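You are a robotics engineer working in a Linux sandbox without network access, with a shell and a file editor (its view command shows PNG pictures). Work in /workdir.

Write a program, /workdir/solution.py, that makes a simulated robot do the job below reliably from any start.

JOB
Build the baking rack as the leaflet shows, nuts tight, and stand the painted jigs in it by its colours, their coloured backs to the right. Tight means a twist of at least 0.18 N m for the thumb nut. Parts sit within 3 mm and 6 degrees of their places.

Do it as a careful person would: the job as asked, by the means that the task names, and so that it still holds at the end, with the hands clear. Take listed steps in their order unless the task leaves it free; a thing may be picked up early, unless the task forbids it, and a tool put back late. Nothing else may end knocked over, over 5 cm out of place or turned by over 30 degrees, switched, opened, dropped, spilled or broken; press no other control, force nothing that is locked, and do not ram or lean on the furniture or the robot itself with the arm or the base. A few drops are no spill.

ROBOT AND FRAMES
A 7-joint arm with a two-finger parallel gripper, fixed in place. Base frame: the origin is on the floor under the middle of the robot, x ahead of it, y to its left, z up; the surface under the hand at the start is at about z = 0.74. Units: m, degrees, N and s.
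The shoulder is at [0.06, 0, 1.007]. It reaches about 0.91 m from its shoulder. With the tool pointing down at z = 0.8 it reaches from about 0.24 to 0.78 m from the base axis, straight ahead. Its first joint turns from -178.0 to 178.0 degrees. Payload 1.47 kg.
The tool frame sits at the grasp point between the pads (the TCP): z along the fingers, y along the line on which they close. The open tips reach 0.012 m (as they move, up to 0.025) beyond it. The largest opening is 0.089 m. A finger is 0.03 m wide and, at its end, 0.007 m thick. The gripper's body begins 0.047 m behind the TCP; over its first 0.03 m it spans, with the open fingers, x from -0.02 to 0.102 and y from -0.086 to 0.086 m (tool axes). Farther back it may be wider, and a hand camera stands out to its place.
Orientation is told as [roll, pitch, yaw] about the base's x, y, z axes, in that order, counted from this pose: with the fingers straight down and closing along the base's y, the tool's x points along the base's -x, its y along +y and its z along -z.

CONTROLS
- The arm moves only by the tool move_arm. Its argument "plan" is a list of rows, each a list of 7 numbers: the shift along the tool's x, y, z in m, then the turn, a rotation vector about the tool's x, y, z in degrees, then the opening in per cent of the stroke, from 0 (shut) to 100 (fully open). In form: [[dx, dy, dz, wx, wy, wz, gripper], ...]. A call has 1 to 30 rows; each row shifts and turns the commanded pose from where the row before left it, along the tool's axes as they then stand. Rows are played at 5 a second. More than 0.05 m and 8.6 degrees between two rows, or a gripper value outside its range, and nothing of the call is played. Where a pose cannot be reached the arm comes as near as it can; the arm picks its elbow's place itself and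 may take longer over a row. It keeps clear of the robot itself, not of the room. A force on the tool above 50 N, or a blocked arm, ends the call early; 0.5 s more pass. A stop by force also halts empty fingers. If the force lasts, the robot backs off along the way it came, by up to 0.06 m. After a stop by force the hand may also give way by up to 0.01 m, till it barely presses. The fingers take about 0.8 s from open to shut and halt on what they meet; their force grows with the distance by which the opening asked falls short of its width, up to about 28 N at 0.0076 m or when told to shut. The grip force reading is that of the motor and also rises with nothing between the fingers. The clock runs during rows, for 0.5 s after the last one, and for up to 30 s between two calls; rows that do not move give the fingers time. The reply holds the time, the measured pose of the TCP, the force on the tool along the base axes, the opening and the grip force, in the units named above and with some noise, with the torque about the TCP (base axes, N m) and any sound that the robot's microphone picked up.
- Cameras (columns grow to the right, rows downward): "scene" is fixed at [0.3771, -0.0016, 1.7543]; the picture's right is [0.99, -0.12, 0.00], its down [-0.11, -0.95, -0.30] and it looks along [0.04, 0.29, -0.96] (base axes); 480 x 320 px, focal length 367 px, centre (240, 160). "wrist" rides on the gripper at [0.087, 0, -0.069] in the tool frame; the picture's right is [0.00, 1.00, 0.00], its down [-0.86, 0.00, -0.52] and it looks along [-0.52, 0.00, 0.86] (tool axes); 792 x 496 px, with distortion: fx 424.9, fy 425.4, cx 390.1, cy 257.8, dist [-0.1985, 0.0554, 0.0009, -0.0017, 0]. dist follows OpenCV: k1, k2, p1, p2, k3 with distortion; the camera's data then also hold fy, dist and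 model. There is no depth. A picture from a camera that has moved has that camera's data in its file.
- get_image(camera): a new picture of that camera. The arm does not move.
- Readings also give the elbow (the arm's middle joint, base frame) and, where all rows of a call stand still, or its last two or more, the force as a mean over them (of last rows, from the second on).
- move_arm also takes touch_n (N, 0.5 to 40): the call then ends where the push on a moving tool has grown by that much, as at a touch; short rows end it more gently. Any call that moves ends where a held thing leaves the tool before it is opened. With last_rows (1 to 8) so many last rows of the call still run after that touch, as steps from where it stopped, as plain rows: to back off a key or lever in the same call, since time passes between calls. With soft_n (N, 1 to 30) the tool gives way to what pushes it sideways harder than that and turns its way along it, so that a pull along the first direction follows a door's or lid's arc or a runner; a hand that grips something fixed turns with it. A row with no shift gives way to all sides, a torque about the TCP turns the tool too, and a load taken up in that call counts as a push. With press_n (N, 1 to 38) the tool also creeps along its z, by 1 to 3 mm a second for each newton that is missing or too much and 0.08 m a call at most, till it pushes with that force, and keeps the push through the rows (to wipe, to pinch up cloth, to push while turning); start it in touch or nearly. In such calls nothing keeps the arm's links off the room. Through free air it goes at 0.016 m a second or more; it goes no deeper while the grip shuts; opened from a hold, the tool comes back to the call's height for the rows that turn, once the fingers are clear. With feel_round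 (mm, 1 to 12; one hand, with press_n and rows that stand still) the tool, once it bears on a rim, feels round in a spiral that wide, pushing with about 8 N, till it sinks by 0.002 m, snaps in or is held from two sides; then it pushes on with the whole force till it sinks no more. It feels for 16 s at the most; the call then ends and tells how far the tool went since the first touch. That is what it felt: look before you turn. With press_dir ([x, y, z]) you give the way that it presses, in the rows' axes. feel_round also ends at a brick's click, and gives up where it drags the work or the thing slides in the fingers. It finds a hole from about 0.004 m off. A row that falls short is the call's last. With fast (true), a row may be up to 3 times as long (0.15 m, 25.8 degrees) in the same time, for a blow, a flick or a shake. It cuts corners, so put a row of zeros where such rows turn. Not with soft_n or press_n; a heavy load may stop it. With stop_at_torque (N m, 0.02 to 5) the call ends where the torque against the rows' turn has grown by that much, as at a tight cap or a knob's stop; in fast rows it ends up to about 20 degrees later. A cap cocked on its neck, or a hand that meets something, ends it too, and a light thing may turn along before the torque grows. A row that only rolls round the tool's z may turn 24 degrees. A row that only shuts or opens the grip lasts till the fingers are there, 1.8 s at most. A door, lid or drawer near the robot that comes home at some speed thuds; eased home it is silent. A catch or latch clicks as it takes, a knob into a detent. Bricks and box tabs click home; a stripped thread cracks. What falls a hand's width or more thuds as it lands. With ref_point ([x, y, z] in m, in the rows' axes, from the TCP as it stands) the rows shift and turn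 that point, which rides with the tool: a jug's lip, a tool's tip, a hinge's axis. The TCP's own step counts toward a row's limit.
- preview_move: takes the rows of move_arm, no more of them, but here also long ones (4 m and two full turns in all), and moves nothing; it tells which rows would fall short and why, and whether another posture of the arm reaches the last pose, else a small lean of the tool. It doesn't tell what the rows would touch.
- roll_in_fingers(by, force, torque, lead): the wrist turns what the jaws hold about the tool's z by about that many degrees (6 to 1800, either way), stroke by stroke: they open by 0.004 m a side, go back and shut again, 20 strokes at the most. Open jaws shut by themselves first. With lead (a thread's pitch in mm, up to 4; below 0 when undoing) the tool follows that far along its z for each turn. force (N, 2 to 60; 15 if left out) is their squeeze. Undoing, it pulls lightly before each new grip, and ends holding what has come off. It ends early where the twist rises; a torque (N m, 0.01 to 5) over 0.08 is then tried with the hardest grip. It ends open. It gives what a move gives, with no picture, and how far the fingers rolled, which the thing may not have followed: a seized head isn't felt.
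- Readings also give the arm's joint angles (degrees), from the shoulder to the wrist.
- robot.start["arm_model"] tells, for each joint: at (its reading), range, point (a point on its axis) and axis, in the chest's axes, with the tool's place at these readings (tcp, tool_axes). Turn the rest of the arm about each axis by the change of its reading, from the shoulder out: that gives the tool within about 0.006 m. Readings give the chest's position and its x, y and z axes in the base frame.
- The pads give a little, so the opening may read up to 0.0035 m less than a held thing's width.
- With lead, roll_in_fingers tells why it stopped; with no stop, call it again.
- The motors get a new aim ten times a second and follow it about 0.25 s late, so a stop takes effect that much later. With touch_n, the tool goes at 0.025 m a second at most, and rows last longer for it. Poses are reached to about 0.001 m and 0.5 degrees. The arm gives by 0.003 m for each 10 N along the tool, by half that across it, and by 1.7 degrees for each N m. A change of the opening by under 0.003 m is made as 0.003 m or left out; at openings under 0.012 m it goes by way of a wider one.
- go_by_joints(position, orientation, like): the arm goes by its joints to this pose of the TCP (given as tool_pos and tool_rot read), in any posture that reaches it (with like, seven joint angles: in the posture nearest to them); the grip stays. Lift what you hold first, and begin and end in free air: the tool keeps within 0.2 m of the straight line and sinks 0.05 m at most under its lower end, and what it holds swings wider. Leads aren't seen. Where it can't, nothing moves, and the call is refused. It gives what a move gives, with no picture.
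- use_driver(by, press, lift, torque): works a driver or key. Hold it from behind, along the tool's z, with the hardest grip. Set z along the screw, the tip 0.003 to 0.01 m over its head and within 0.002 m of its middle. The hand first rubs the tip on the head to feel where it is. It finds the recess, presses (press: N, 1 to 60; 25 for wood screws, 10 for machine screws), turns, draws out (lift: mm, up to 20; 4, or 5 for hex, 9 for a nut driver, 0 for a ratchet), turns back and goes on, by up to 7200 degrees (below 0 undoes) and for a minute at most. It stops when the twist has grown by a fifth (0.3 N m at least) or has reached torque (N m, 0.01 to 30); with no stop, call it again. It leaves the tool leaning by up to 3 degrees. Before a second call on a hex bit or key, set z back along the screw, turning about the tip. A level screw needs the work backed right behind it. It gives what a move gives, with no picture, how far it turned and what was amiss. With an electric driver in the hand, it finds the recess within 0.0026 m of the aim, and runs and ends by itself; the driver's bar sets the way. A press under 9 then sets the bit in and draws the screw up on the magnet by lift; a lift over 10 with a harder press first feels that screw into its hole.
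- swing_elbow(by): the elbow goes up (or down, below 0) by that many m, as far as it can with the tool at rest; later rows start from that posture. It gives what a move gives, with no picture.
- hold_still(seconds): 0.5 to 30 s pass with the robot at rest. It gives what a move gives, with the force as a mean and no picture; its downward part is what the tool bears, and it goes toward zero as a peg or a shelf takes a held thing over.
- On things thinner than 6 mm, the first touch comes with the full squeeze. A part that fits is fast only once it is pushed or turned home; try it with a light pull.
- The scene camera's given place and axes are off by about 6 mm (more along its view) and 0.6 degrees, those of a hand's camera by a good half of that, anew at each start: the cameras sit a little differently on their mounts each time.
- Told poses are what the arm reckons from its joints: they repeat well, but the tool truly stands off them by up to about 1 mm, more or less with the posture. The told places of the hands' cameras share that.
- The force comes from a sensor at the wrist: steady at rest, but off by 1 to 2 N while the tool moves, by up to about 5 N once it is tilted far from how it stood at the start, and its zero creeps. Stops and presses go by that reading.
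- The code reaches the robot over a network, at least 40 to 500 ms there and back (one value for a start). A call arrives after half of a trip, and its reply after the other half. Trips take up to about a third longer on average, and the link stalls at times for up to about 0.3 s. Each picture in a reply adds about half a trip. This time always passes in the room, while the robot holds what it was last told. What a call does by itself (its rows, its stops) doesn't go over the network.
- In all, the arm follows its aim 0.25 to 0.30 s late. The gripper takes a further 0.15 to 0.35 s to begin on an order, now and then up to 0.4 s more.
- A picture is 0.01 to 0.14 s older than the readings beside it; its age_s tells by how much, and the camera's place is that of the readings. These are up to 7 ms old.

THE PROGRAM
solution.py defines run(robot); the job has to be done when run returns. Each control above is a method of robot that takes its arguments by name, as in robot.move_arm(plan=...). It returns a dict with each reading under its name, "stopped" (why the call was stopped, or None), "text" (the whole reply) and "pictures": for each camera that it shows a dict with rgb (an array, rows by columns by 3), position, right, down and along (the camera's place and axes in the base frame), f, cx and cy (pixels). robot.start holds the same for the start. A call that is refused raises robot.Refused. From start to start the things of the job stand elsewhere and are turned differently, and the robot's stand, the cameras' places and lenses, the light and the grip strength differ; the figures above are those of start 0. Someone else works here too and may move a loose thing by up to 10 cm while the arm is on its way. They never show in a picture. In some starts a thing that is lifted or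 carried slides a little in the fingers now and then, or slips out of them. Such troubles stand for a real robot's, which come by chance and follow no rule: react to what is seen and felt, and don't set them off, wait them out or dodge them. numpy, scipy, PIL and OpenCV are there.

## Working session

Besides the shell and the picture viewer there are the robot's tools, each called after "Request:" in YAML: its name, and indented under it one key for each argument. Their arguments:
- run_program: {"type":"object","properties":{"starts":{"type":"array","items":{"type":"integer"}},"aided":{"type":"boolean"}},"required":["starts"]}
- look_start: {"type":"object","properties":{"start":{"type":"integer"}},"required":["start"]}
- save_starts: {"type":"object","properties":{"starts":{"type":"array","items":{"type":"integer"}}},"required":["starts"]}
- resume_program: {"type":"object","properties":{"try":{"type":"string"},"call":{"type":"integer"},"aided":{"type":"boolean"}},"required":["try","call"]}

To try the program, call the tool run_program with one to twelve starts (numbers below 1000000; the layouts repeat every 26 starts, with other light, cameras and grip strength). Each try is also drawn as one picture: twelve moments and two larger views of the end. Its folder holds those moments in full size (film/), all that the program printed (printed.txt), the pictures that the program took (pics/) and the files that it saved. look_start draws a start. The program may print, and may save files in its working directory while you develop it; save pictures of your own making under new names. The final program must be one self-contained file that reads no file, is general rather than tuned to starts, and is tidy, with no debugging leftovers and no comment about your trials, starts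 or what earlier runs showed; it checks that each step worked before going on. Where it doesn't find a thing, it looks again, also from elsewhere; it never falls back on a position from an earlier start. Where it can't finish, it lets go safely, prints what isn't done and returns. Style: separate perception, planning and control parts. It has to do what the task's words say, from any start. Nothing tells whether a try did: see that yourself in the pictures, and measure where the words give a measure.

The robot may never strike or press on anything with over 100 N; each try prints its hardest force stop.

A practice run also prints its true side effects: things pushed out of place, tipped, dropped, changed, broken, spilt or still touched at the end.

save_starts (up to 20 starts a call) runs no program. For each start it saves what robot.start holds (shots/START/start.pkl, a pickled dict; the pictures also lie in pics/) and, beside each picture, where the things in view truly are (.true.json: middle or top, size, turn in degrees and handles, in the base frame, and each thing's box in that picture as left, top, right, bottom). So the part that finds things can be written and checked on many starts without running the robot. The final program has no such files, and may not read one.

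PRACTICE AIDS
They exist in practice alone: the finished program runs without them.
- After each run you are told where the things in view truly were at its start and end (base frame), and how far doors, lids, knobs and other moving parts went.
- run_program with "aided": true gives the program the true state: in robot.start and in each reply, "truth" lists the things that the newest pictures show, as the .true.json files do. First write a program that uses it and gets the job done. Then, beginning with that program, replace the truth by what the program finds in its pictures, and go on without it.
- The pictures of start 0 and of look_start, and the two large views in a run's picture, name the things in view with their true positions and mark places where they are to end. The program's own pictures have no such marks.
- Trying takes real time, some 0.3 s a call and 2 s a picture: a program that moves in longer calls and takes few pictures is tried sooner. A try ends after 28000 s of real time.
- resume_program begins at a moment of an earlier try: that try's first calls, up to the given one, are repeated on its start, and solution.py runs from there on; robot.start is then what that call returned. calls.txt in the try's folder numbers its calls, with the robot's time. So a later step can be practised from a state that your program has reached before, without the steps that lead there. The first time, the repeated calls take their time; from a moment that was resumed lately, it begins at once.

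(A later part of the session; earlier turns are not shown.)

```bash
cd /workdir; nohup bash bg2.sh 21_86 > /dev/null 2>&1 & cat bg2.sh; cat tv.py; python tv.py 21_86 | cut -c1-200 | head -120
```

```text
cd /workdir
for r in "$@"; do nice -n 15 python -c "import lab2;lab2.go('$r')"; done >> lab.log 2>&1
"""tv.py RUN [t0 t1] : compact trace"""
import sys,re
from rv import rundir
t0,t1=(float(x) for x in (sys.argv[2:4] or (0,1e9)))
for l in open(rundir(sys.argv[1])+'/trace.txt'):
    w=l.split()
    if not w or not w[0].isdigit(): print(l.rstrip());continue
    if not t0<=float(w[0])<=t1: continue
    if w[2]=='see' and re.search(r'stand q[-0-9.]+$',l.strip()) and '-a' not in sys.argv: continue
    print(w[0],re.sub(r'stand q[-0-9.]+ ','',' '.join(w[2:])).replace(', ',',').replace('-0.0','0').replace('.0,',',').replace('.0]',']')[:230])
0 LAYOUT 8
70 see [0,17] +long spacer[62.7,94,25]q0.62 +short spacer[46.2,-229,12]q0.81 +short spacer[245.7,109,12]q0.54 +long spacer[310.5,-8.9,25]q0.80 +nut[160.8,-13.6,18.8]q0.53 +nut[252.2,-193.7,7.6]q0.62 +
70 ERR bronze jig@[-239,-106,44]t7:LOST pink jig@[-301,-144,5]t90:[-0.3,1.3,2.8]/1
70 SURVEY [-1.4,-2.6,4] [-0. -0.47 -0.21] table 740.7 missing 1 [('stand',0.66),('holder',0.64),('bar',0.9),('bar',0.92),('peg board',0.26),('leaflet',0.46)]
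97 aim err [0.5,-0.6,0.6] tilt 0/0 yaw 0 q0.51
102 grip w18.1 f28
124 see [20,22] ~bar[0.6,1.1,-0.1]q0.88
124 PLAN None
160 see [23,34] +bronze jig[-247,-106.1,67.3]q0.43 ~pink jig[-0.6,-0.1,-1.4]q0.51
160 ERR bronze jig@[-240,-106,44]t7:ok pink jig@[-301,-143,5]t90:ok
160 SEARCH lost 0
160 PLAN 4 rear left spacer :: pink jig@[-145.1,54.4,6.5] up03 q0.52 T14>10/9.2 (('edges',1),-105) pad[8,3.5] open9
175 aim err [0,0.8,2.8] tilt 92/90 yaw -1 q0.54
180 grip w21.1 f28
184 hold 37 [0,0,0] [0,0,0] q0.10
184 true [0.9,-1.7,0.9] 2 seen [0.9,-1.7,0.9] 2 c1
194 hold 38 [0,0,0] [0,0,0] q0.18
194 true [0.3,-0.9,0.6] 1 seen [0.3,-0.9,0.6] 1 c0
198 lower short 1.5 [0.3,0,0.5] seat
198 seat True [0.4,0.5,0.4] [0.3,0,0.5]
208 see [39,40] ~nut[-0.8,1.3,0]q0.68
208 PLAN 4 rear left spacer :: long spacer@[63,94,25.1] up-1.00 q0.78 F15>15/0.2 ((-17,1),15) pad[6,8] open9
224 see [42] ~short spacer[-1.6,0.2,0]q0.77
224 !! approach Stale
233 see [43,44] ~short spacer[1.1,-0.4,0]q0.58
233 PLAN 4 rear left spacer :: long spacer@[62.9,94.1,25.2] up-1.00 q0.63 F15>15/0.2 ((-17,1),15) pad[6,8] open9
248 aim err [0.2,0.7,0.5] tilt 180/0 q0.17
254 grip w14.8 f28
257 hold 47 [0,0,0] [0,0,0] q0.01
257 true [0,0.2,-0.7] [0,0.2,-0.7] 0 180
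260 stop go_by_joints the held thing left the tool; the commanded pose is now the measured one
260 !! travel Trouble stopped on the way (the held thing left the tool; the commanded pose is now the measured one)
260 PRINT stopped on the way (the held thing left the tool; the commanded pose is now the measured one)
270 see [48,50] +long spacer[-70.3,106.5,7.8]q0.48
270 PLAN 4 rear left spacer :: short spacer@[46.6,-228.7,12.1] up-1.00 q0.83 F1>1/-0.1 ((-8.5,1),0) pad[0,12] open9
284 aim err [0.4,0.1,0.5] tilt 180/0 q0.71
289 grip w14.4 f28
293 hold 53 [0.1,-0.1,0.1] [0,0,0] q0.77
293 true [0.5,-0.3,-0.7] [0.3,-0.2,-0.6] 0 180
300 hold 54 [0,0,-0.1] [0,0.1,0] q0.57
300 true [-0.6,0.5,-0.5] [-0.6,0.5,-0.6] 0 180
300 see [54] ~bronze jig[2,1.4,1.6]q0.45
300 ERR bronze jig@[-240,-106,44]t7:[-0.4,2.1,2.5]/4
307 seat True [0.4,0.3,0.9] [0.3,0,0]
317 see [55,56] ~bronze jig[0.2,0.3,1.8]q0.47
317 result [-105.4,-35.8,19.5] q0.25 misfit 0.32
317 PLAN 3 rear left spacer :: long spacer@[310.2,-9.1,25.1] up-1.00 q0.90 F30>30/0.4 ((-17,1),30) pad[0,12] open9
324 see [57] ~long spacer[0.2,-1,6.8]q0.69
324 ERR long spacer@[309,-10,25]t0:[0.4,-1,7.2]/5
324 !! approach Stale
334 see [58,59] ~long spacer[0.2,1.2,-6.8]q0.76 ~nut[0.9,1,0]q0.68 ~nut[0.4,1.5,0]q0.64
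334 ERR long spacer@[310,-9,25]t0:ok
334 PLAN 3 rear left spacer :: long spacer@[310.1,-8.9,25.1] up-1.00 q0.76 F30>30/0.4 ((-17,1),30) pad[0,12] open9
342 see [60] ~long spacer[0.2,-0.3,5.4]q0.65
342 ERR long spacer@[309,-10,25]t0:[0.8,-0.2,5.9]/1
342 !! approach Stale
352 see [61,62] ~long spacer[-0.5,0.2,-5.4]q0.80
352 ERR long spacer@[310,-10,25]t0:ok
352 PLAN 3 rear left spacer :: long spacer@[309.9,-9.7,25.1] up-1.00 q0.80 F30>30/0.4 ((-17,1),30) pad[0,12] open9
367 see [64] ~long spacer[-0.4,-0.9,4.5]q0.79
367 ERR long spacer@[309,-10,25]t0:[-0.1,-0.8,4.9]/4
367 aim err [-0.1,-0.8,4.9] tilt 176/0 q0.79
372 grip w14.8 f28
376 hold 65 [0,0,0] [0,0,0] q0.00
376 true [-0.4,0.9,-4.5] [-0.4,0.9,-4.5] 1 180
383 hold 66 [0,0,0] [0,0,0] q-0.11
383 true [-0.4,0.2,-4.9] [-0.4,0.2,-4.9] 1 180
391 lower short 4.0 [0.3,0,0.5] onto_studs
397 feel dz0.0 stopped in row 3: it sank and bears again,or is held from two sides; the commanded pose is now the measured one
397 seat True [0.7,0.8,4.3] [0.6,-0.2,0.6]
408 see [67,68] ~bronze jig[0.8,1.5,0.3]q0.57 ~pink jig[2.4,1.1,2.8]q0.69 ~bronze jig[0.9,0.1,-1.1]q0.48
408 ERR pink jig@[-301,-143,5]t90:[1.7,2.4,5.1]/4
408 result [-105.3,36.6,32.5] q0.45 misfit 0.40
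408 PLAN 2 rear right spacer :: short spacer@[245.7,108.9,12.1] up1.00 q0.89 F45>45/3.5 ((8.5,-1),45) pad[-10.5,4.3] open9
416 see [69] ~short spacer[0.2,0.1,6.1]q0.88
416 ERR short spacer@[245,108,12]t0:[1.1,0.2,6.5]/3
416 !! approach Stale
429 see [70,71] ~short spacer[0.2,0.1,-5.1]q0.52
429 PLAN 2 rear right spacer :: short spacer@[245.4,108.8,13.1] up0.99 q0.52 F54>45/3.3 ((8.5,-1),45) pad[-6,8] open9
437 ERR short spacer@[245,108,12]t0:ok
437 !! approach Stale
449 PLAN 2 rear right spacer :: short spacer@[245.4,108.8,12.1] up1.00 q0.74 F45>45/3.5 ((8.5,-1),45) pad[-9,5.5] open9
467 aim err [0.9,0.1,0.5] tilt 0/0 q0.48
472 grip w14.8 f28
476 hold 77 [0,-0.1,-0.1] [0,0.2,0] q0.53
476 true [-0.7,0.9,-0.4] [-0.6,0.8,-0.4] 0 0
486 hold 78 [0,-0.2,0] [0,0.3,0] q0.43
486 true [-1.1,0.4,-0.9] [-1.1,0.2,-0.9] 0 0
486 see [78] ~nut[-0.2,0.1,4.6]q0.62
493 seat True [0.2,-0.5,0.4] [0.6,-0.2,0.5]
506 see [79,80] ~nut[0.1,-0.1,-4.6]q0.63 ~nut[-0.1,-2.8,0]q0.63 ~nut[0.5,-1.7,0]q0.58 ~long spacer[0.8,-2.1,-1.3]q0.68
506 result [106.7,-35.6,19.5] q05 misfit 0.38
506 PLAN 1 rear right spacer :: long spacer@[-68.3,105.3,7.4] up0.00 q0.68 drag27/16.4
512 see [81] ~long spacer[-0.3,1.3,0]q0.42
519 aim err [0.3,-0.3,0.9] tilt 90/90 q0.67
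524 lower short 2.7 [0.4,-0.6,1] drag
537 see [83,84] ~long spacer[3.9,1.3,0.6]q0.65
537 PLAN 1 rear right spacer :: long spacer@[-89.6,98.7,8.1] up03 q0.65 F15>90/8.6 ((-17,1),90) pad[-11.6,3.3] open9
552 aim err [-0.1,0.9,0.8] tilt 90/90 q0.37
557 grip w14.8 f28
561 hold 87 [0.3,-0.2,0.5] [0,-1.7,0.4] q0.86
561 true [1.1,-0.2,-1.3] [0.6,-0.2,-0.8] 90 92
570 hold 88 [0.1,0,0] [0,-0.2,-0.1] q0.68
570 true [-0.2,1.4,-1.1] [-0.2,1.4,-1.2] 180 180
570 see [88] ~stand[0.9,-0.9,0]q0.57 ~short spacer[1.1,-0.6,0]q0.25 ~short spacer[0.6,-1.1,0]q05 ~long spacer[1.2,-0.8,0]q0.45
578 seat True [-0.2,-0.2,0.3] [0.5,-0.2,-0.8]
590 result [106.9,35.5,32.5] q0.28 misfit 0.43
590 PLAN 2 rear bar :: bar@[17.6,-113.5,0.1] up1.00 q0.92 F1>1/0 ((0,1),0) pad[0,12] open9
602 aim err [1.2,0,0.5] tilt 0/0 yaw -0 q0.51
607 grip w18.1 f28
610 hold 93 [0,0,0] [0,0,0] q03
610 true [-0.3,0.8,-0.7] [-0.3,0.8,-0.7] 0 0
617 hold 94 [0,0,0] [0,0,0] q0.13
617 true [-0.6,0.1,-0.6] [-0.6,0.1,-0.6] 0 0
622 seat True [0.5,0,0.8] [0.7,-1.3,-1.9]
632 see [95,96] ~bronze jig[-1,-0.9,-1]q0.51
632 result [-0.5,-36.8,14] q0.69 misfit 0.45
632 PLAN 1 rear bar :: bar@[0,-36,14] up1.00 q0.69 pull43/0.0
643 aim err [0.6,-0.2,0.4] tilt 0/0 yaw -0 q0.69
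648 grip w18.1 f28
```

```bash
cd /workdir; cat src/57_moves.py
```

```text
# ======================================================================================
# Planning: the job and its next move
# ======================================================================================

@dataclass(eq=False)
class Place:
    """Where a part belongs, in the frame of the stand."""
    name: str
    shape: Shape
    pose: np.ndarray
    depth: float
    colour: str = ""
    part: Thing = None        # the part that has been built in here

    def takes(self, thing):
        return thing.shape is self.shape and thing.colour == self.colour and not thing.built_in


ROWS = {"rear": (36, LONG_SPACER, ("blue", "bronze", "pink", "bronze", "blue")),
        "front": (-36, SHORT_SPACER, ("bronze", "green", "pink", "green", "bronze"))}
STUD_STUB = 20                # how far a stud stands out of its spacer, in millimetres
SLOT_DEPTH = 0.0245
THREAD_START = 0.006          # a nut stands this much above its place before it is turned


def leaflet_steps():
    """The places of the parts, step by step as the leaflet shows them."""
    def at(x, y, z):
        return pose(p=np.array([x, y, z]) * MM)

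    spacers, bars, nuts, jig_rows = [], [], [], []
    for row, (y, spacer, colours) in ROWS.items():
        seat = PLATE_HEIGHT + spacer.length
        top = seat + EAR_THICKNESS
        for side, x in (("left", -STUD_X), ("right", STUD_X)):
            spacers.append(Place(f"{row} {side} spacer", spacer, at(x, y, seat - spacer.length / 2),
                                 (spacer.length + STUD_STUB) * MM))
            nuts.append(Place(f"{row} {side} nut", NUT, at(x, y, top + NUT_HEIGHT / 2),
                              (STUD_STUB - EAR_THICKNESS) * MM))
        bars.append(Place(f"{row} bar", BAR, at(0, y, top - BAR_HEIGHT), STUD_STUB * MM))
        jig_rows.append([Place(f"{row} jig {k + 1} ({colour})", JIG, at(x, y, top) @ JIG_IN_SLOT,
                               SLOT_DEPTH, colour) for k, (x, colour) in enumerate(zip(BAR_SLOTS, colours))])
    return [spacers, bars, nuts, *jig_rows]


def turned_about(place, step=15):
    return [place @ pose(rot(Z, angle)) for angle in range(0, 360, step)]


def into_slot(mouth, cost, base, final=False):
    return Goal(mouth @ JIG_ENTERING, cost, base, SLOT_DEPTH, final, inverse(JIG_ENTERING) @ JIG_IN_SLOT)


def final_goals(place, stand):
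    """The poses in which a part can be left at its place. A spacer slides the last way by itself."""
    if place.shape is JIG:
        return [into_slot(place.pose @ inverse(JIG_IN_SLOT), 0, stand, final=True)]
    if place.shape in (BAR, NUT):
        return [Goal(offset, 0, stand, place.depth, final=True)
                for offset in turned_about(place.pose, 180 if place.shape is BAR else 15)]
    seats = turned_about(place.pose) + turned_about(place.pose @ pose(rot(X, 180)))
    return [Goal(shifted(seat, fall * Z), 70 * fall, stand, place.depth - fall, True, pose(p=-fall * seat[2, :3]))
            for fall in (0, 0.01, 0.02) for seat in seats]


def slot_goals(scene, steps, part):
    """The free slots in which a jig can wait to be gripped anew: in the holder or, the wrong way
    round, in the finished rack."""
    mouths = [(mouth, 1.5, base) for base, mouth in scene.slots() if base.shape is HOLDER]
    places = list(itertools.chain(*steps))
    if all(place.part for place in places if place.shape is not JIG):
        mouths += [(place.pose @ inverse(JIG_IN_SLOT) @ pose(rot(Z, 180)), 2.5, scene.stand)
                   for place in places if place.shape is JIG]
    others = np.vstack([thing.skin for thing in scene.others(part) if thing.shape in SMALL_PARTS] + [Z[None]])
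    goals = []
    for mouth, cost, base in mouths:
        x, y, z = apply(inverse(base.pose @ mouth), others).T / MM
        if not ((np.abs(x + 5) < 20) & (np.abs(y) < 12) & (z > -20) & (z < 80)).any():
            goals.append(into_slot(mouth, cost, base))
    return goals


def resting_poses(part):
    """How a part can be set down on the table: its turn, and the cost of going on from there."""
    as_it_is = (part.pose[:3, :3], 7.0)
    if part.shape is JIG:
        return [as_it_is] + [(rot(X, side * 93) @ rot(Z, -side * spin), 7.2)
                             for side in (1, -1) for spin in (0, FACET_ANGLE)]
    if part.shape in BARS:
        return [(np.eye(3), 1.5)]
    if part.shape is NUT:
        return [(np.eye(3), 1.5), (rot(X, 46), 3.5), as_it_is]
    ends = [np.eye(3), rot(X, 180)]
    return [(end, 1.5) for end in ends] + [(end @ rot(X, 90), 4.5) for end in ends] + [as_it_is]


def gap_to_stand(place, points):
    """How far the points lie outside the outline of the stand at this place."""
    return (np.abs(apply(inverse(place), points)[:, :2]) - STAND.boxes[0][1][:2]).max(axis=1)


def table_goals(scene, planner):
    """Free places on the table, within easy reach, where a part can wait to be gripped anew."""
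    shape, shoulder = planner.part.shape, planner.reach.kinematics.shoulder
    steps = np.arange(-0.4, 0.4, 0.01)
    spots = np.dstack([*np.meshgrid(steps, steps), np.zeros((len(steps),) * 2)]).reshape(-1, 3)
    spots = spots + (*scene.stand.pose[:2, 3], scene.table)
    taken = ((planner.terrain.coarse[planner.terrain.cells(spots)] > scene.table + MM) | ~scene.on_table(spots)
             | ~scene.in_work_area(spots) | (gap_to_stand(scene.stand.pose, spots) < 0.03)
             | (np.linalg.norm(spots - scene.stand.centre, axis=1) > 0.31))
    room = cv2.distanceTransform(np.uint8(~taken).reshape(len(steps), -1), cv2.DIST_L2, 5).ravel() * 0.01
    scores = np.minimum(room, 0.09) - 0.2 * np.abs(np.linalg.norm((spots - shoulder)[:, :2], axis=1) - 0.46)
    scores[(room < 0.025) | (np.linalg.norm(spots - planner.part.centre, axis=1) < 0.03)] = -1
    goals = []
    for rank in range(120 if shape in BARS else 3):
        spot = spots[scores.argmax()]
        if scores.max() <= -1:
            break
        scores[np.linalg.norm(spots - spot, axis=1) < (0.018 if shape in BARS else 0.07)] = -1
        for turn, cost in resting_poses(planner.part):
            skin = shape.skin @ turn.T
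            middle = turn @ (JIG_HEAD / 2 if shape is JIG else np.zeros(3))
            rest = pose(turn, (*-middle[:2], -skin[:, 2].min()))
            for yaw in range(0, 360, 15 if cost < 2 else 30):
                goal = flat_pose(*spot, yaw) @ rest
                awkward = abs(goal[:3, 2] @ unit((spot - shoulder) * (1, 1, 0)))
                if (planner.terrain.gaps(goal[None], shape.skin[::7], planner.terrain.coarse)[0] > -MM
                        and scene.on_table(apply(goal, 0.7 * shape.skin[::70])).all()):
                    goals.append(Goal(goal, cost + 0.2 * min(rank, 5) + awkward))
    return goals


def dearer(goals, extra):
    return [replace(goal, cost=goal.cost + extra) for goal in goals]


def misfit(part, place, stand):
    """How far a part is from sitting at a place, as a share of what is allowed."""
    seat = stand.pose @ place.pose
    relative = inverse(seat) @ part.pose
    if part.shape is JIG:
        return max(distance(part.centre, apply(seat, JIG_HEAD)) / (3.5 * MM), angle_between(relative[:3, 2], Z) / 7,
                   angle_between(relative[:3, 0], X) / 30)
    if part.shape is BAR:
        ends = apply(relative, np.outer((-1, 1), STUD_X * MM * X))
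        return max(np.linalg.norm(np.abs(ends) - STUD_X * MM * X, axis=1).max() / (2.2 * MM),
                   angle_between(relative[:3, 2], Z) / 8)
    axis = relative[:3, 2] * (1 if part.shape is NUT else np.sign(relative[2, 2]))
    return max(np.linalg.norm(relative[:3, 3]) / (2.6 * MM), angle_between(axis, Z) / 12)


def seated(part, place, stand):
    """The pose of a part that sits exactly at the place, the way round that it now is."""
    turns = [np.eye(3)] if part.shape is JIG else [np.eye(3), rot(Z, 180)]
    return min((stand.pose @ place.pose @ pose(turn) for turn in turns), key=lambda seat: turn_between(seat, part.pose))


class Strategy:
    """Chooses the next move that brings a part nearer to its place."""

    GOOD_ENOUGH, TOO_DEAR = 2.5, 20
    DRAG_COST = 6.5
    LONGEST_PULL = 0.042      # of the stand, from where it first stood

    def __init__(self, kinematics, scene, steps):
        self.kinematics, self.scene, self.steps = kinematics, scene, steps
        self.stand_at_first = scene.stand.pose

    def planner(self, part):
        return Planner(self.kinematics, part, self.scene.others(part), self.scene.table)

    def loose(self):
        return [thing for thing in self.scene.things if thing.shape in PART_COUNTS and not thing.built_in]

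    def next_move(self, places):
        """The next move toward filling the open places of one step; None if there is none."""
        if places[0].shape is BAR:                # the near bar goes first: it is the stand's handle
            places = [min(places, key=lambda place: distance(self.spot(place), self.kinematics.shoulder))]
        return (self.clear_the_stand() or self.pull_the_stand() or self.finish_nut(places) or self.advance(places)
                or self.stand_bar_up() or self.clear_the_way(places))

    def stand_bar_up(self):
        """A roll of a bar that has fallen on its side, or else a move to where there is room for that."""
        for bar in self.scene.all(FALLEN_BAR):
            planner = self.planner(bar)
            roll = planner.roll(bar.pose)
            if roll and roll.cost < 6:
                return roll
            goals = [replace(goal, cost=other.cost) for goal in table_goals(self.scene, planner)
                     if (other := planner.roll(goal.pose))]
            return planner.transfer(goals, True, roll.cost - 1 if roll else self.TOO_DEAR) or roll
        return None

    def spot(self, place):
        return apply(self.scene.stand.pose, place.pose[:3, 3])

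    def parts_for(self, places):
        return [part for part in self.loose() if any(place.takes(part) for place in places)]

    def on_stud(self, nut, place):
        x, y, z = apply(inverse(self.scene.stand.pose @ place.pose), nut.centre)
        return nut.shape is place.shape is NUT and is_upright(nut) and np.hypot(x, y) < 3 * MM and z < THREAD_START + 2 * MM

    def finish_nut(self, places):
        for nut, place in itertools.product(self.loose(), places):
            if self.on_stud(nut, place):
                nut.pose = pose(p=(*self.spot(place)[:2], nut.pose[2, 3]))
                planner = self.planner(nut)
                if pick := planner.square_pick(1.5) or planner.square_pick(6):
                    return Tightening(nut, *pick, final_goals(place, self.scene.stand)[0])
        return None

    def advance(self, places):
        """The best move of a part for one of the places: into it, or else to where it is easier to take."""
        stand, best = self.scene.stand, None
        parts = [part for part in self.parts_for(places)
                 if not any(self.on_stud(part, place) for place in itertools.chain(*self.steps))]
        parts.sort(key=lambda part: (len(part.failed_picks) + part.doubts // 2, -part.handled * is_upright(part),
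                                     not is_upright(part), distance(part.centre, stand.centre)))
        for part in parts:
            planner = self.planner(part)
            goals = [goal for place in places if place.takes(part) for goal in final_goals(place, stand)]
            best = planner.transfer(goals, part.shape in (NUT, BAR), best.cost if best else self.TOO_DEAR) or best
            if (not best or best.cost > self.GOOD_ENOUGH) and not planner.easy_to_take():
                best = self.aside(planner, best.cost if best else self.TOO_DEAR) or best
            if best and best.cost <= self.GOOD_ENOUGH + 3 * (part.shape is JIG):
                break
        return best

    def aside(self, planner, limit):
        """The best move that leaves the part in a slot or on the table, easier to take than now."""
        part, best = planner.part, None
        again = 2.0 * part.handled                # moves that led nowhere make further ones dearer

        def bound():
            return best.cost if best else limit

        def rising(place):
            return place[2, 2] if part.shape is NUT else abs(place[2, 2])

        if part.shape is JIG:
            goals = slot_goals(self.scene, self.steps, part)
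            best = planner.transfer(dearer(goals, again * is_upright(part)), limit=limit)
        if part.shape is not JIG or not is_upright(part):
            goals = [replace(goal, cost=goal.cost + again * (rising(goal.pose) < rising(part.pose) + 0.2))
                     for goal in table_goals(self.scene, planner)]
            best = planner.transfer(goals, limit=bound()) or best
            if part.shape in SMALL_PARTS and bound() > self.DRAG_COST + again + 1:
                drag = planner.drag(self.scene.on_table)
                if drag and drag.cost + self.DRAG_COST + again < bound():
                    best = replace(drag, cost=drag.cost + self.DRAG_COST + again)
        return best

    def first_aside(self, parts):
        return next(filter(None, (self.aside(self.planner(part), self.TOO_DEAR) for part in parts)), None)

    def clear_the_stand(self):
        """A move of a loose part that lies on the stand, or so near that the rack would shut it in."""
        stand, places = self.scene.stand, list(itertools.chain(*self.steps))
        room = 0.03 if not any(place.part for place in places) else 0
        return self.first_aside(
            part for part in self.loose() if part.shape is not BAR and part.handled < 4
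            and part.centre[2] < self.scene.table + 0.03
            and gap_to_stand(stand.pose, part.skin).min() < room * (part.shape is JIG)
            and all(misfit(part, place, stand) > 2 for place in places if place.takes(part)))

    def clear_the_way(self, places):
        """A move of a loose thing that lies next to one of the places, or next to a part for them."""
        parts = self.parts_for(places)
        spots = [part.centre for part in parts] + [self.spot(place) for place in places]
        gaps = {thing: min(distance(thing.centre, spot) for spot in spots) + 0.015 * thing.handled
                for thing in self.loose() if thing not in parts}
        return self.first_aside(thing for thing in sorted(gaps, key=gaps.get) if gaps[thing] < 0.1)

    def overreach(self, place):
        studs = apply(place, [(x * MM, row[0] * MM, 0) for x in (-STUD_X, STUD_X) for row in ROWS.values()])
        return np.linalg.norm((studs - self.kinematics.shoulder)[:, :2], axis=1).max() - EASY_REACH

    def pull_the_stand(self):
        """If its studs are hard to reach, a slide of the stand toward the robot, held by a bar."""
        stand, scene = self.scene.stand, self.scene
        bars = [bar for bar in scene.all(BAR) if bar.built_in]
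        if not bars or stand.handled >= 3 or self.overreach(stand.pose) < 6 * MM:
            return None
        obstacles = [(thing.skin[thing.skin[:, 2] < scene.table + 0.01], 30 if thing.shape in SMALL_PARTS else 300)
                     for thing in scene.others(stand) if not thing.built_in]
        obstacles = [(near, weight) for points, weight in obstacles
                     if len(near := thinned(points[gap_to_stand(stand.pose, points) < 0.08], 3 * MM))]

        def cost(end):
            pushed = sum(weight * max(0, 3 * MM - gap_to_stand(end, points).min()) for points, weight in obstacles)
            return (pushed + 300 * max(0, self.overreach(end)) + 10 * distance(end[:3, 3], stand.centre)
                    + 0.04 * turn_between(end, stand.pose))

        steps = np.arange(-0.042, 0.043, 0.006)
        ends = [self.stand_at_first @ flat_pose(x, y, 0, turn) for x in steps for y in steps
                for turn in range(-15, 16, 3) if np.hypot(x, y) <= self.LONGEST_PULL]
        end = min((end for end in ends if self.overreach(end) < self.overreach(stand.pose) - 4 * MM),
                  key=cost, default=None)
        planner = self.planner(min(bars, key=lambda bar: distance(bar.centre, self.kinematics.shoulder)))
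        pick = end is not None and (planner.square_pick(1.5) or planner.square_pick(6))
        return Slide(planner.part, *pick, end @ inverse(stand.pose) @ pick[1].tool, 0) if pick else None
```

```bash
cd /workdir; python tv.py 21_86 648 2000 | cut -c1-170; echo; for s in 93 84 82; do echo == $s; python tv.py 21_$s | grep -vE "^[0-9]+ (hold|true|grip|aim err|seat True)" | cut -c1-150 | head -48; done
```

```text
648 grip w18.1 f28
663 see [99,100] ~pink jig[-2,-1.2,-1.8]q0.51
663 ERR pink jig@[-268,-154,5]t90:ok
663 PLAN 1 rear bar :: bar@[0,-36,14] up1.00 q0.69 pull7/0.0
674 aim err [0.7,0.9,0.5] tilt 0/0 yaw 1 q0.69
679 grip w18.1 f27
692 PLAN 1 rear bar :: bar@[47,-129.3,-0.2] up1.00 q0.91 F1>1/0.0 ((0,1),0) pad[0,12] open9
703 aim err [0.4,-0.4,0.3] tilt 0/0 yaw -0 q0.48
708 grip w18.1 f28
712 hold 107 [0,0,0] [0,0,0] q0.09
712 true [-0.7,1,-0.1] [-0.7,1,-0.1] 0 0
718 hold 108 [0,0,0] [0,0,0] q-0.14
718 true [-0.6,0.3,-0.9] [-0.6,0.3,-0.9] 0 0
718 see [108] ~short spacer[-1.2,-0.7,0]q0.25 ~long spacer[-1.4,-0.5,0]q0.45
723 lower short 5.3 [1.5,-0.1,-1.1] onto_studs
729 feel dz-6.0 stopped in row 3: it sank and bears again,or is held from two sides; the commanded pose is now the measured one
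729 seat True [2.2,-0.5,-0.3] [0.3,-0.1,-1.2]
738 result [0.3,36.2,40.2] q0.50 misfit 0.38
738 PLAN 4 rear left nut :: nut@[169.8,44.5,18.6] up1.00 q0.56 T15>15/2.5 ((2.7,-1),15) pad[0,5] open9
745 see [111] ~long spacer[1.2,0.3,0]q0.45
757 grip w25.6 f28
760 hold 113 [0,0,0] [0,0,0] q-0.42
769 hold 114 [0,0,0] [0,0,0] q-0.43
772 lower short 0.8 [0.2,0,-0.1] seat
772 seat True [-0.4,0.7,-0.8] [0.2,0,-0.1]
783 PLAN 4 rear left nut :: nut@[45.3,-158,7.5] up1.00 q0.67 F1>1/-0.1 ((2.7,-1),0) pad[0,8] open9
798 grip w25.6 f28
801 hold 119 [0,0,0] [0,0,0] q0.05
801 END

== 93
0 LAYOUT 15
56 see [0,17] +long spacer[158.6,-188.4,25]q0.93 +short spacer[122.1,-247.2,12]q0.88 +long spacer[194.7,-250.4,25]q0.79 +short spacer[259.7,-215.4,12]
56 ERR bronze jig@[-267,-106,6]t86:LOST bronze jig@[-256,-77,8]t85:LOST
56 SURVEY [0.4,-2.9,-0.2] [-0.11 0.34 -0.24] table 739.6 missing 3 [('stand',0.68),('holder',0.61),('bar',0.85),('bar',0.83),('peg board',0.29),('othe
80 ERR bronze jig@[-187,-101,45]t7:LOST
101 see [20,22] +bronze jig[-194.5,-100.5,67.1]q0.44 ~bar[8.8,7.5,0.1]q0.74 ~bar[-3,-3,0]q0.83
101 ERR bronze jig@[-187,-101,46]t7:ok
101 PLAN None
135 see [23,34] +bronze jig[-276.3,-127.4,7.6]q0.50
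135 ERR bronze jig@[-267,-106,6]t86:ok
135 SEARCH lost 1
135 PLAN 4 rear left spacer :: short spacer@[122.1,-247,11.9] up1.00 q0.85 F15>15/0 ((8.5,-1),-15) pad[0,12] open9
163 see [38] ~green jig[0.6,1.1,1.6]q0.66 ~bronze jig[0.3,1.1,0.4]q0.60
180 see [39,40] ~blue jig[-1,0.1,-0.7]q0.52 ~green jig[-1.2,-0.3,-0.7]q0.55
180 result [-106.2,-35.8,19.5] q02 misfit 0.22
180 PLAN 3 rear left spacer :: short spacer@[259.2,-215.5,11.9] up1.00 q0.92 F1>1/-0.2 ((8.5,-1),0) pad[0,12] open9
207 see [44] -nut ~bar[-1.2,-0.3,0]q0.41 ~long spacer[3.3,1.4,3.2]q0.88
207 ERR long spacer@[159,-189,26]t0:[3.1,2.6,2.6]/2
224 see [45,46] +nut[211.4,-204.6,7.6]q0.78 ~long spacer[-2.6,-1.9,-3.2]q0.73
224 ERR long spacer@[159,-189,26]t0:ok
224 result [106.1,-36,19.5] q-0.21 misfit 0.19
224 PLAN 2 rear left spacer :: long spacer@[158.8,-188.1,25] up-1.00 q0.73 F1>1/-0.1 ((-17,1),0) pad[0,12] open9
235 see [48] -nut
267 result [-105.8,35.7,32.5] q0.24 misfit 0.23
298 see [53,64] +nut[188.3,-54.7,17.9]q0.58 ~green jig[-0.5,-0.2,-1.2]q0.72 ~green jig[0.9,-0.1,1.1]q0.41
298 SEARCH lost 1
298 PLAN 1 rear right spacer :: long spacer@[194.2,-250.3,24.9] up-1.00 q0.75 F1>1/-0.1 ((-17,1),0) pad[0,12] open9
343 result [106.1,35.8,32.5] q0.23 misfit 0.21
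343 PLAN 2 rear bar :: bar@[17.7,-106.1,0.2] up1.00 q0.84 F1>1/0.1 ((0,-1),0) pad[0,12] open9
378 lower short 4.0 [0.3,-0.4,-1.8] onto_studs
396 feel dz-0.6 None
406 see [75,76] ~bar[-1.3,0.2,0.7]q0.61 ~long spacer[-1.5,-1,0]q0.23 ~short spacer[-1.9,-0.6,0]q-0.21 ~green jig[1.6,-0.8,0.7]q0.60
406 result [-0.1,-35.8,14.7] q0.61 misfit 0.53
406 PLAN 1 rear bar :: bar@[-24.1,-218.6,0.3] up1.00 q0.82 F1>1/1.3 ((0,1),0) pad[0,12] open9
447 result [0.2,36.5,40.7] q0.39 misfit 0.44
447 PLAN 4 rear left nut :: nut@[190,-52.7,18] up1.00 q0.66 F1>1/0 ((2.7,-1),0) pad[0,8] open9
457 see [84] -nut
457 ERR short spacer@[-105,-34,20]t0:[-1.9,-1,-0.5]/0 long spacer@[-105,38,33]t0:[-2.3,-0.8,-0.5]/0
472 ERR short spacer@[-105,-35,20]t0:ok long spacer@[-105,37,33]t0:ok
476 lower short 1.2 [0.4,0,0.5] probe
538 roll 1010.0 dz-2.4 None
600 roll 900.0 dz-3.2 None
635 roll 280.0 dz-0.3 the twist at the wrist rose to the torque asked for
644 result [-105.9,36.4,75.4] q0.28 misfit 0.15
677 see [89,100] +nut[192.9,-110.4,17.8]q0.57
677 SEARCH lost 1
677 PLAN 3 rear right nut :: nut@[192.9,-110.4,17.8] up1.00 q0.57 F1>1/0 ((2.7,-1),0) pad[0,8] open9
692 see [102] -nut
== 84
0 LAYOUT 6
59 see [0,17] +short spacer[-3.6,104.5,11.7]q0.80 +long spacer[-150.9,56.8,24.7]q0.69 +long spacer[-246,71.6,35.6]q0.84 +short spacer[-185.5,-60,11.7]
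59 ERR blue jig@[178,31,45]t7:LOST bronze jig@[224,122,44]t7:LOST bronze jig@[222,76,44]t7:LOST green jig@[178,77,45]t7:LOST
59 SURVEY [2.7,-4.9,0.9] [-0.11 0.27 0.08] table 739.7 missing 4 [('stand',0.5),('holder',0.54),('bar',0.86),('bar',0.84),('peg board',0.25),('leaflet
113 see [20,22] ~bar[5.5,3.1,0.2]q0.78 ~bar[0.5,1.1,0.1]q0.86
113 PLAN None
148 see [23,34] +blue jig[184.5,31,67.4]q0.38 +green jig[185.8,76.9,67.4]q0.39
148 ERR blue jig@[178,31,45]t7:ok green jig@[179,77,45]t7:ok
148 SEARCH lost 2
148 PLAN 4 rear left spacer :: pink jig@[114.6,-57.6,14] up06 q0.51 drag50/9.3
171 see [36] ~pink jig[7.8,-3,12.9]q0.59 ~bronze jig[0.5,-1.2,1.4]q0.65
171 ERR pink jig@[131,-74,14]t93:[6.3,-2.8,10.1]/9
171 !! approach Stale
180 see [37,38] ~green jig[-1.2,-0.2,-1.7]q0.57 ~bronze jig[-0.4,1.4,-1.8]q0.59 ~pink jig[0.9,1,0.1]q0.71 ~bronze jig[0.8,-0.9,0.5]q0.46
180 PLAN 4 rear left spacer :: pink jig@[107.2,-60.6,26.9] up0.11 q0.19 drag51/8.6
186 see [39] ~stand[1.2,-0.3,0]q0.56 ~green jig[1.3,-0.1,1.5]q0.46
186 ERR baking stand@[2,1,39]t0:[2.1,-0.9,-0.2]/0
186 !! approach Stale
193 see [40,41] ~green jig[1.4,0.3,0.6]q0.49
193 ERR baking stand@[1,1,39]t0:ok
193 PLAN 4 rear left spacer :: pink jig@[107.4,-59.9,26.8] up0.11 q-0.15 drag51/8.6
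202 see [42] -pink jig ~bar[0.2,1.4,0]q0.86 ~green jig[0.4,1.5,0.7]q0.57
202 ERR pink jig@[131,-74,14]t93:LOST
202 !! approach Stale
209 see [43,44] +pink jig[114.6,-56.4,13.8]q0.49
209 ERR pink jig@[131,-74,14]t93:ok
209 PLAN 4 rear left spacer :: pink jig@[114.6,-56.4,13.8] up03 q0.49 T2>5/9.3 (('edges',1),-90) pad[-9,5.5] open9
219 see [45] ~blue jig[1.1,0.7,1]q0.48 ~green jig[0.6,0.7,0.9]q0.51
219 ERR green jig@[179,77,45]t7:[2.2,1.6,2.5]/0
235 see [47] ~blue jig[0.5,1,1.7]q0.45 ~green jig[-0.8,-0.8,-0.7]q0.49
235 ERR blue jig@[178,31,45]t7:[2.3,1.4,2.8]/1 green jig@[179,77,45]t7:ok
248 lower short 1.0 [0.6,-0.2,-0.3] seat
258 see [49,50] ~nut[-1.9,1.5,0]q0.63 ~pink jig[0.5,-2.8,0]q0.78
258 PLAN 4 rear left spacer :: short spacer@[-184.2,-60.9,11.7] up1.00 q0.82 F15>15/0.1 ((8.5,-1),15) pad[0,12] open9
268 see [52] ~long spacer[2.5,3.1,5.2]q0.89 ~short spacer[3.5,-0.6,7.1]q0.71
268 ERR short spacer@[-184,-61,12]t0:[3.3,-1.4,6.6]/0 long spacer@[-245,72,37]t0:[3.3,3,3.6]/1
268 !! approach Stale
277 see [53,54] ~long spacer[-2.1,-2.7,-5.2]q0.76 ~short spacer[-3.1,0.1,-7.1]q0.81 ~nut[1.1,-2.1,0]q0.53
277 ERR short spacer@[-185,-61,12]t0:ok long spacer@[-245,72,37]t0:ok
277 PLAN 4 rear left spacer :: short spacer@[-185.7,-59.8,11.7] up1.00 q0.81 F15>15/0 ((6,-1),15) pad[0,12] open9
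322 see [59,60] ~holder[-0.3,-1.2,0]q0.37
322 result [-105.7,-36.3,19.5] q0.03 misfit 0.25
322 PLAN 3 rear left spacer :: short spacer@[-3.3,104.7,11.7] up-1.00 q0.85 F1>1/-0.1 ((-8.5,1),0) pad[0,12] open9
333 see [62] ~short spacer[1.3,1.3,0]q0.78
349 see [64] ~blue jig[-0.6,-0.9,-1.3]q0.38 ~green jig[2.7,2.5,1.2]q0.75
349 ERR blue jig@[178,31,45]t7:ok green jig@[179,77,45]t7:[3.7,4.2,2.6]/2
366 see [65,66] ~bronze jig[1.4,-2.5,3]q0.60 ~blue jig[-1.6,-0.9,-2.4]q0.52 ~green jig[-4.3,-3.7,-3.2]q0.41
366 ERR green jig@[179,77,45]t7:ok
== 82
0 LAYOUT 4
70 see [0,17] +long spacer[162.1,-223.3,25.2]q0.92 +long spacer[201,-273.9,25.2]q0.82 +short spacer[335.4,-161.1,12.2]q0.80 +short spacer[322.3,-244.8
70 ERR blue jig@[-172,-46,45]t7:LOST bronze jig@[-217,-91,45]t7:LOST
70 SURVEY [0.6,-0.5,0.2] [0.12 0.02 0.06] table 739.6 missing 4 [('stand',0.62),('holder',0.59),('bar',0.86),('bar',0.75),('peg board',0.27),('leaflet
106 ERR slotted bar@[14,-195,15]t0:LOST bronze jig@[-172,-139,45]t7:LOST
106 !! approach Stale
106 Traceback (most recent call last):
  File "solution.py", line 4557, in run
    try: job.do()
         ~~~~~~^^
  File "solution.py", line 4745, in do
    _CAP[0]=800;job.lay=lay;_do(job)
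                            ~~~^^^^^
  File "solution.py", line 2745, in do
    if not self.complete(step) and step[0].shape is not JIG:
           ~~~~~~~~~~~~~^^^^^^
  File "solution.py", line 4748, in cp
    topple(job)
    ~~~~~~^^^^^
  File "solution.py", line 4736, in topple
    bar=min(sc.all(BAR),key=lambda b:b.built_in or -distance(b.centre,sc.stand.centre));pl=job.strategy.planner(bar);g,st=pl.square_pick(6);w.grip(Sli
                                                                                                                                            ~~~~~~^^^^
  File "solution.py", line 4500, in g
    try: r=f(self,*a,**k)
           ~^^^^^^^^^^^^^
  File "solution.py", line 2504, in grip
    tool = self.approach(move)
  File "solution.py", line 4687, in _ap2
    r=_ap(w,move);u=truth_of(move.part)
  File "solution.py", line 4500, in g
    try: r=f(self,*a,**k)
           ~^^^^^^^^^^^^^
  File "solution.py", line 2483, in approach
    self.confirm(move, planned)
    ~~~~~~~~~~~~^^^^^^^^^^^^^^^
  File "solution.py", line 2500, in confirm
    raise Stale(planned[:3, 3])
<run_path>.Stale

106 END
```

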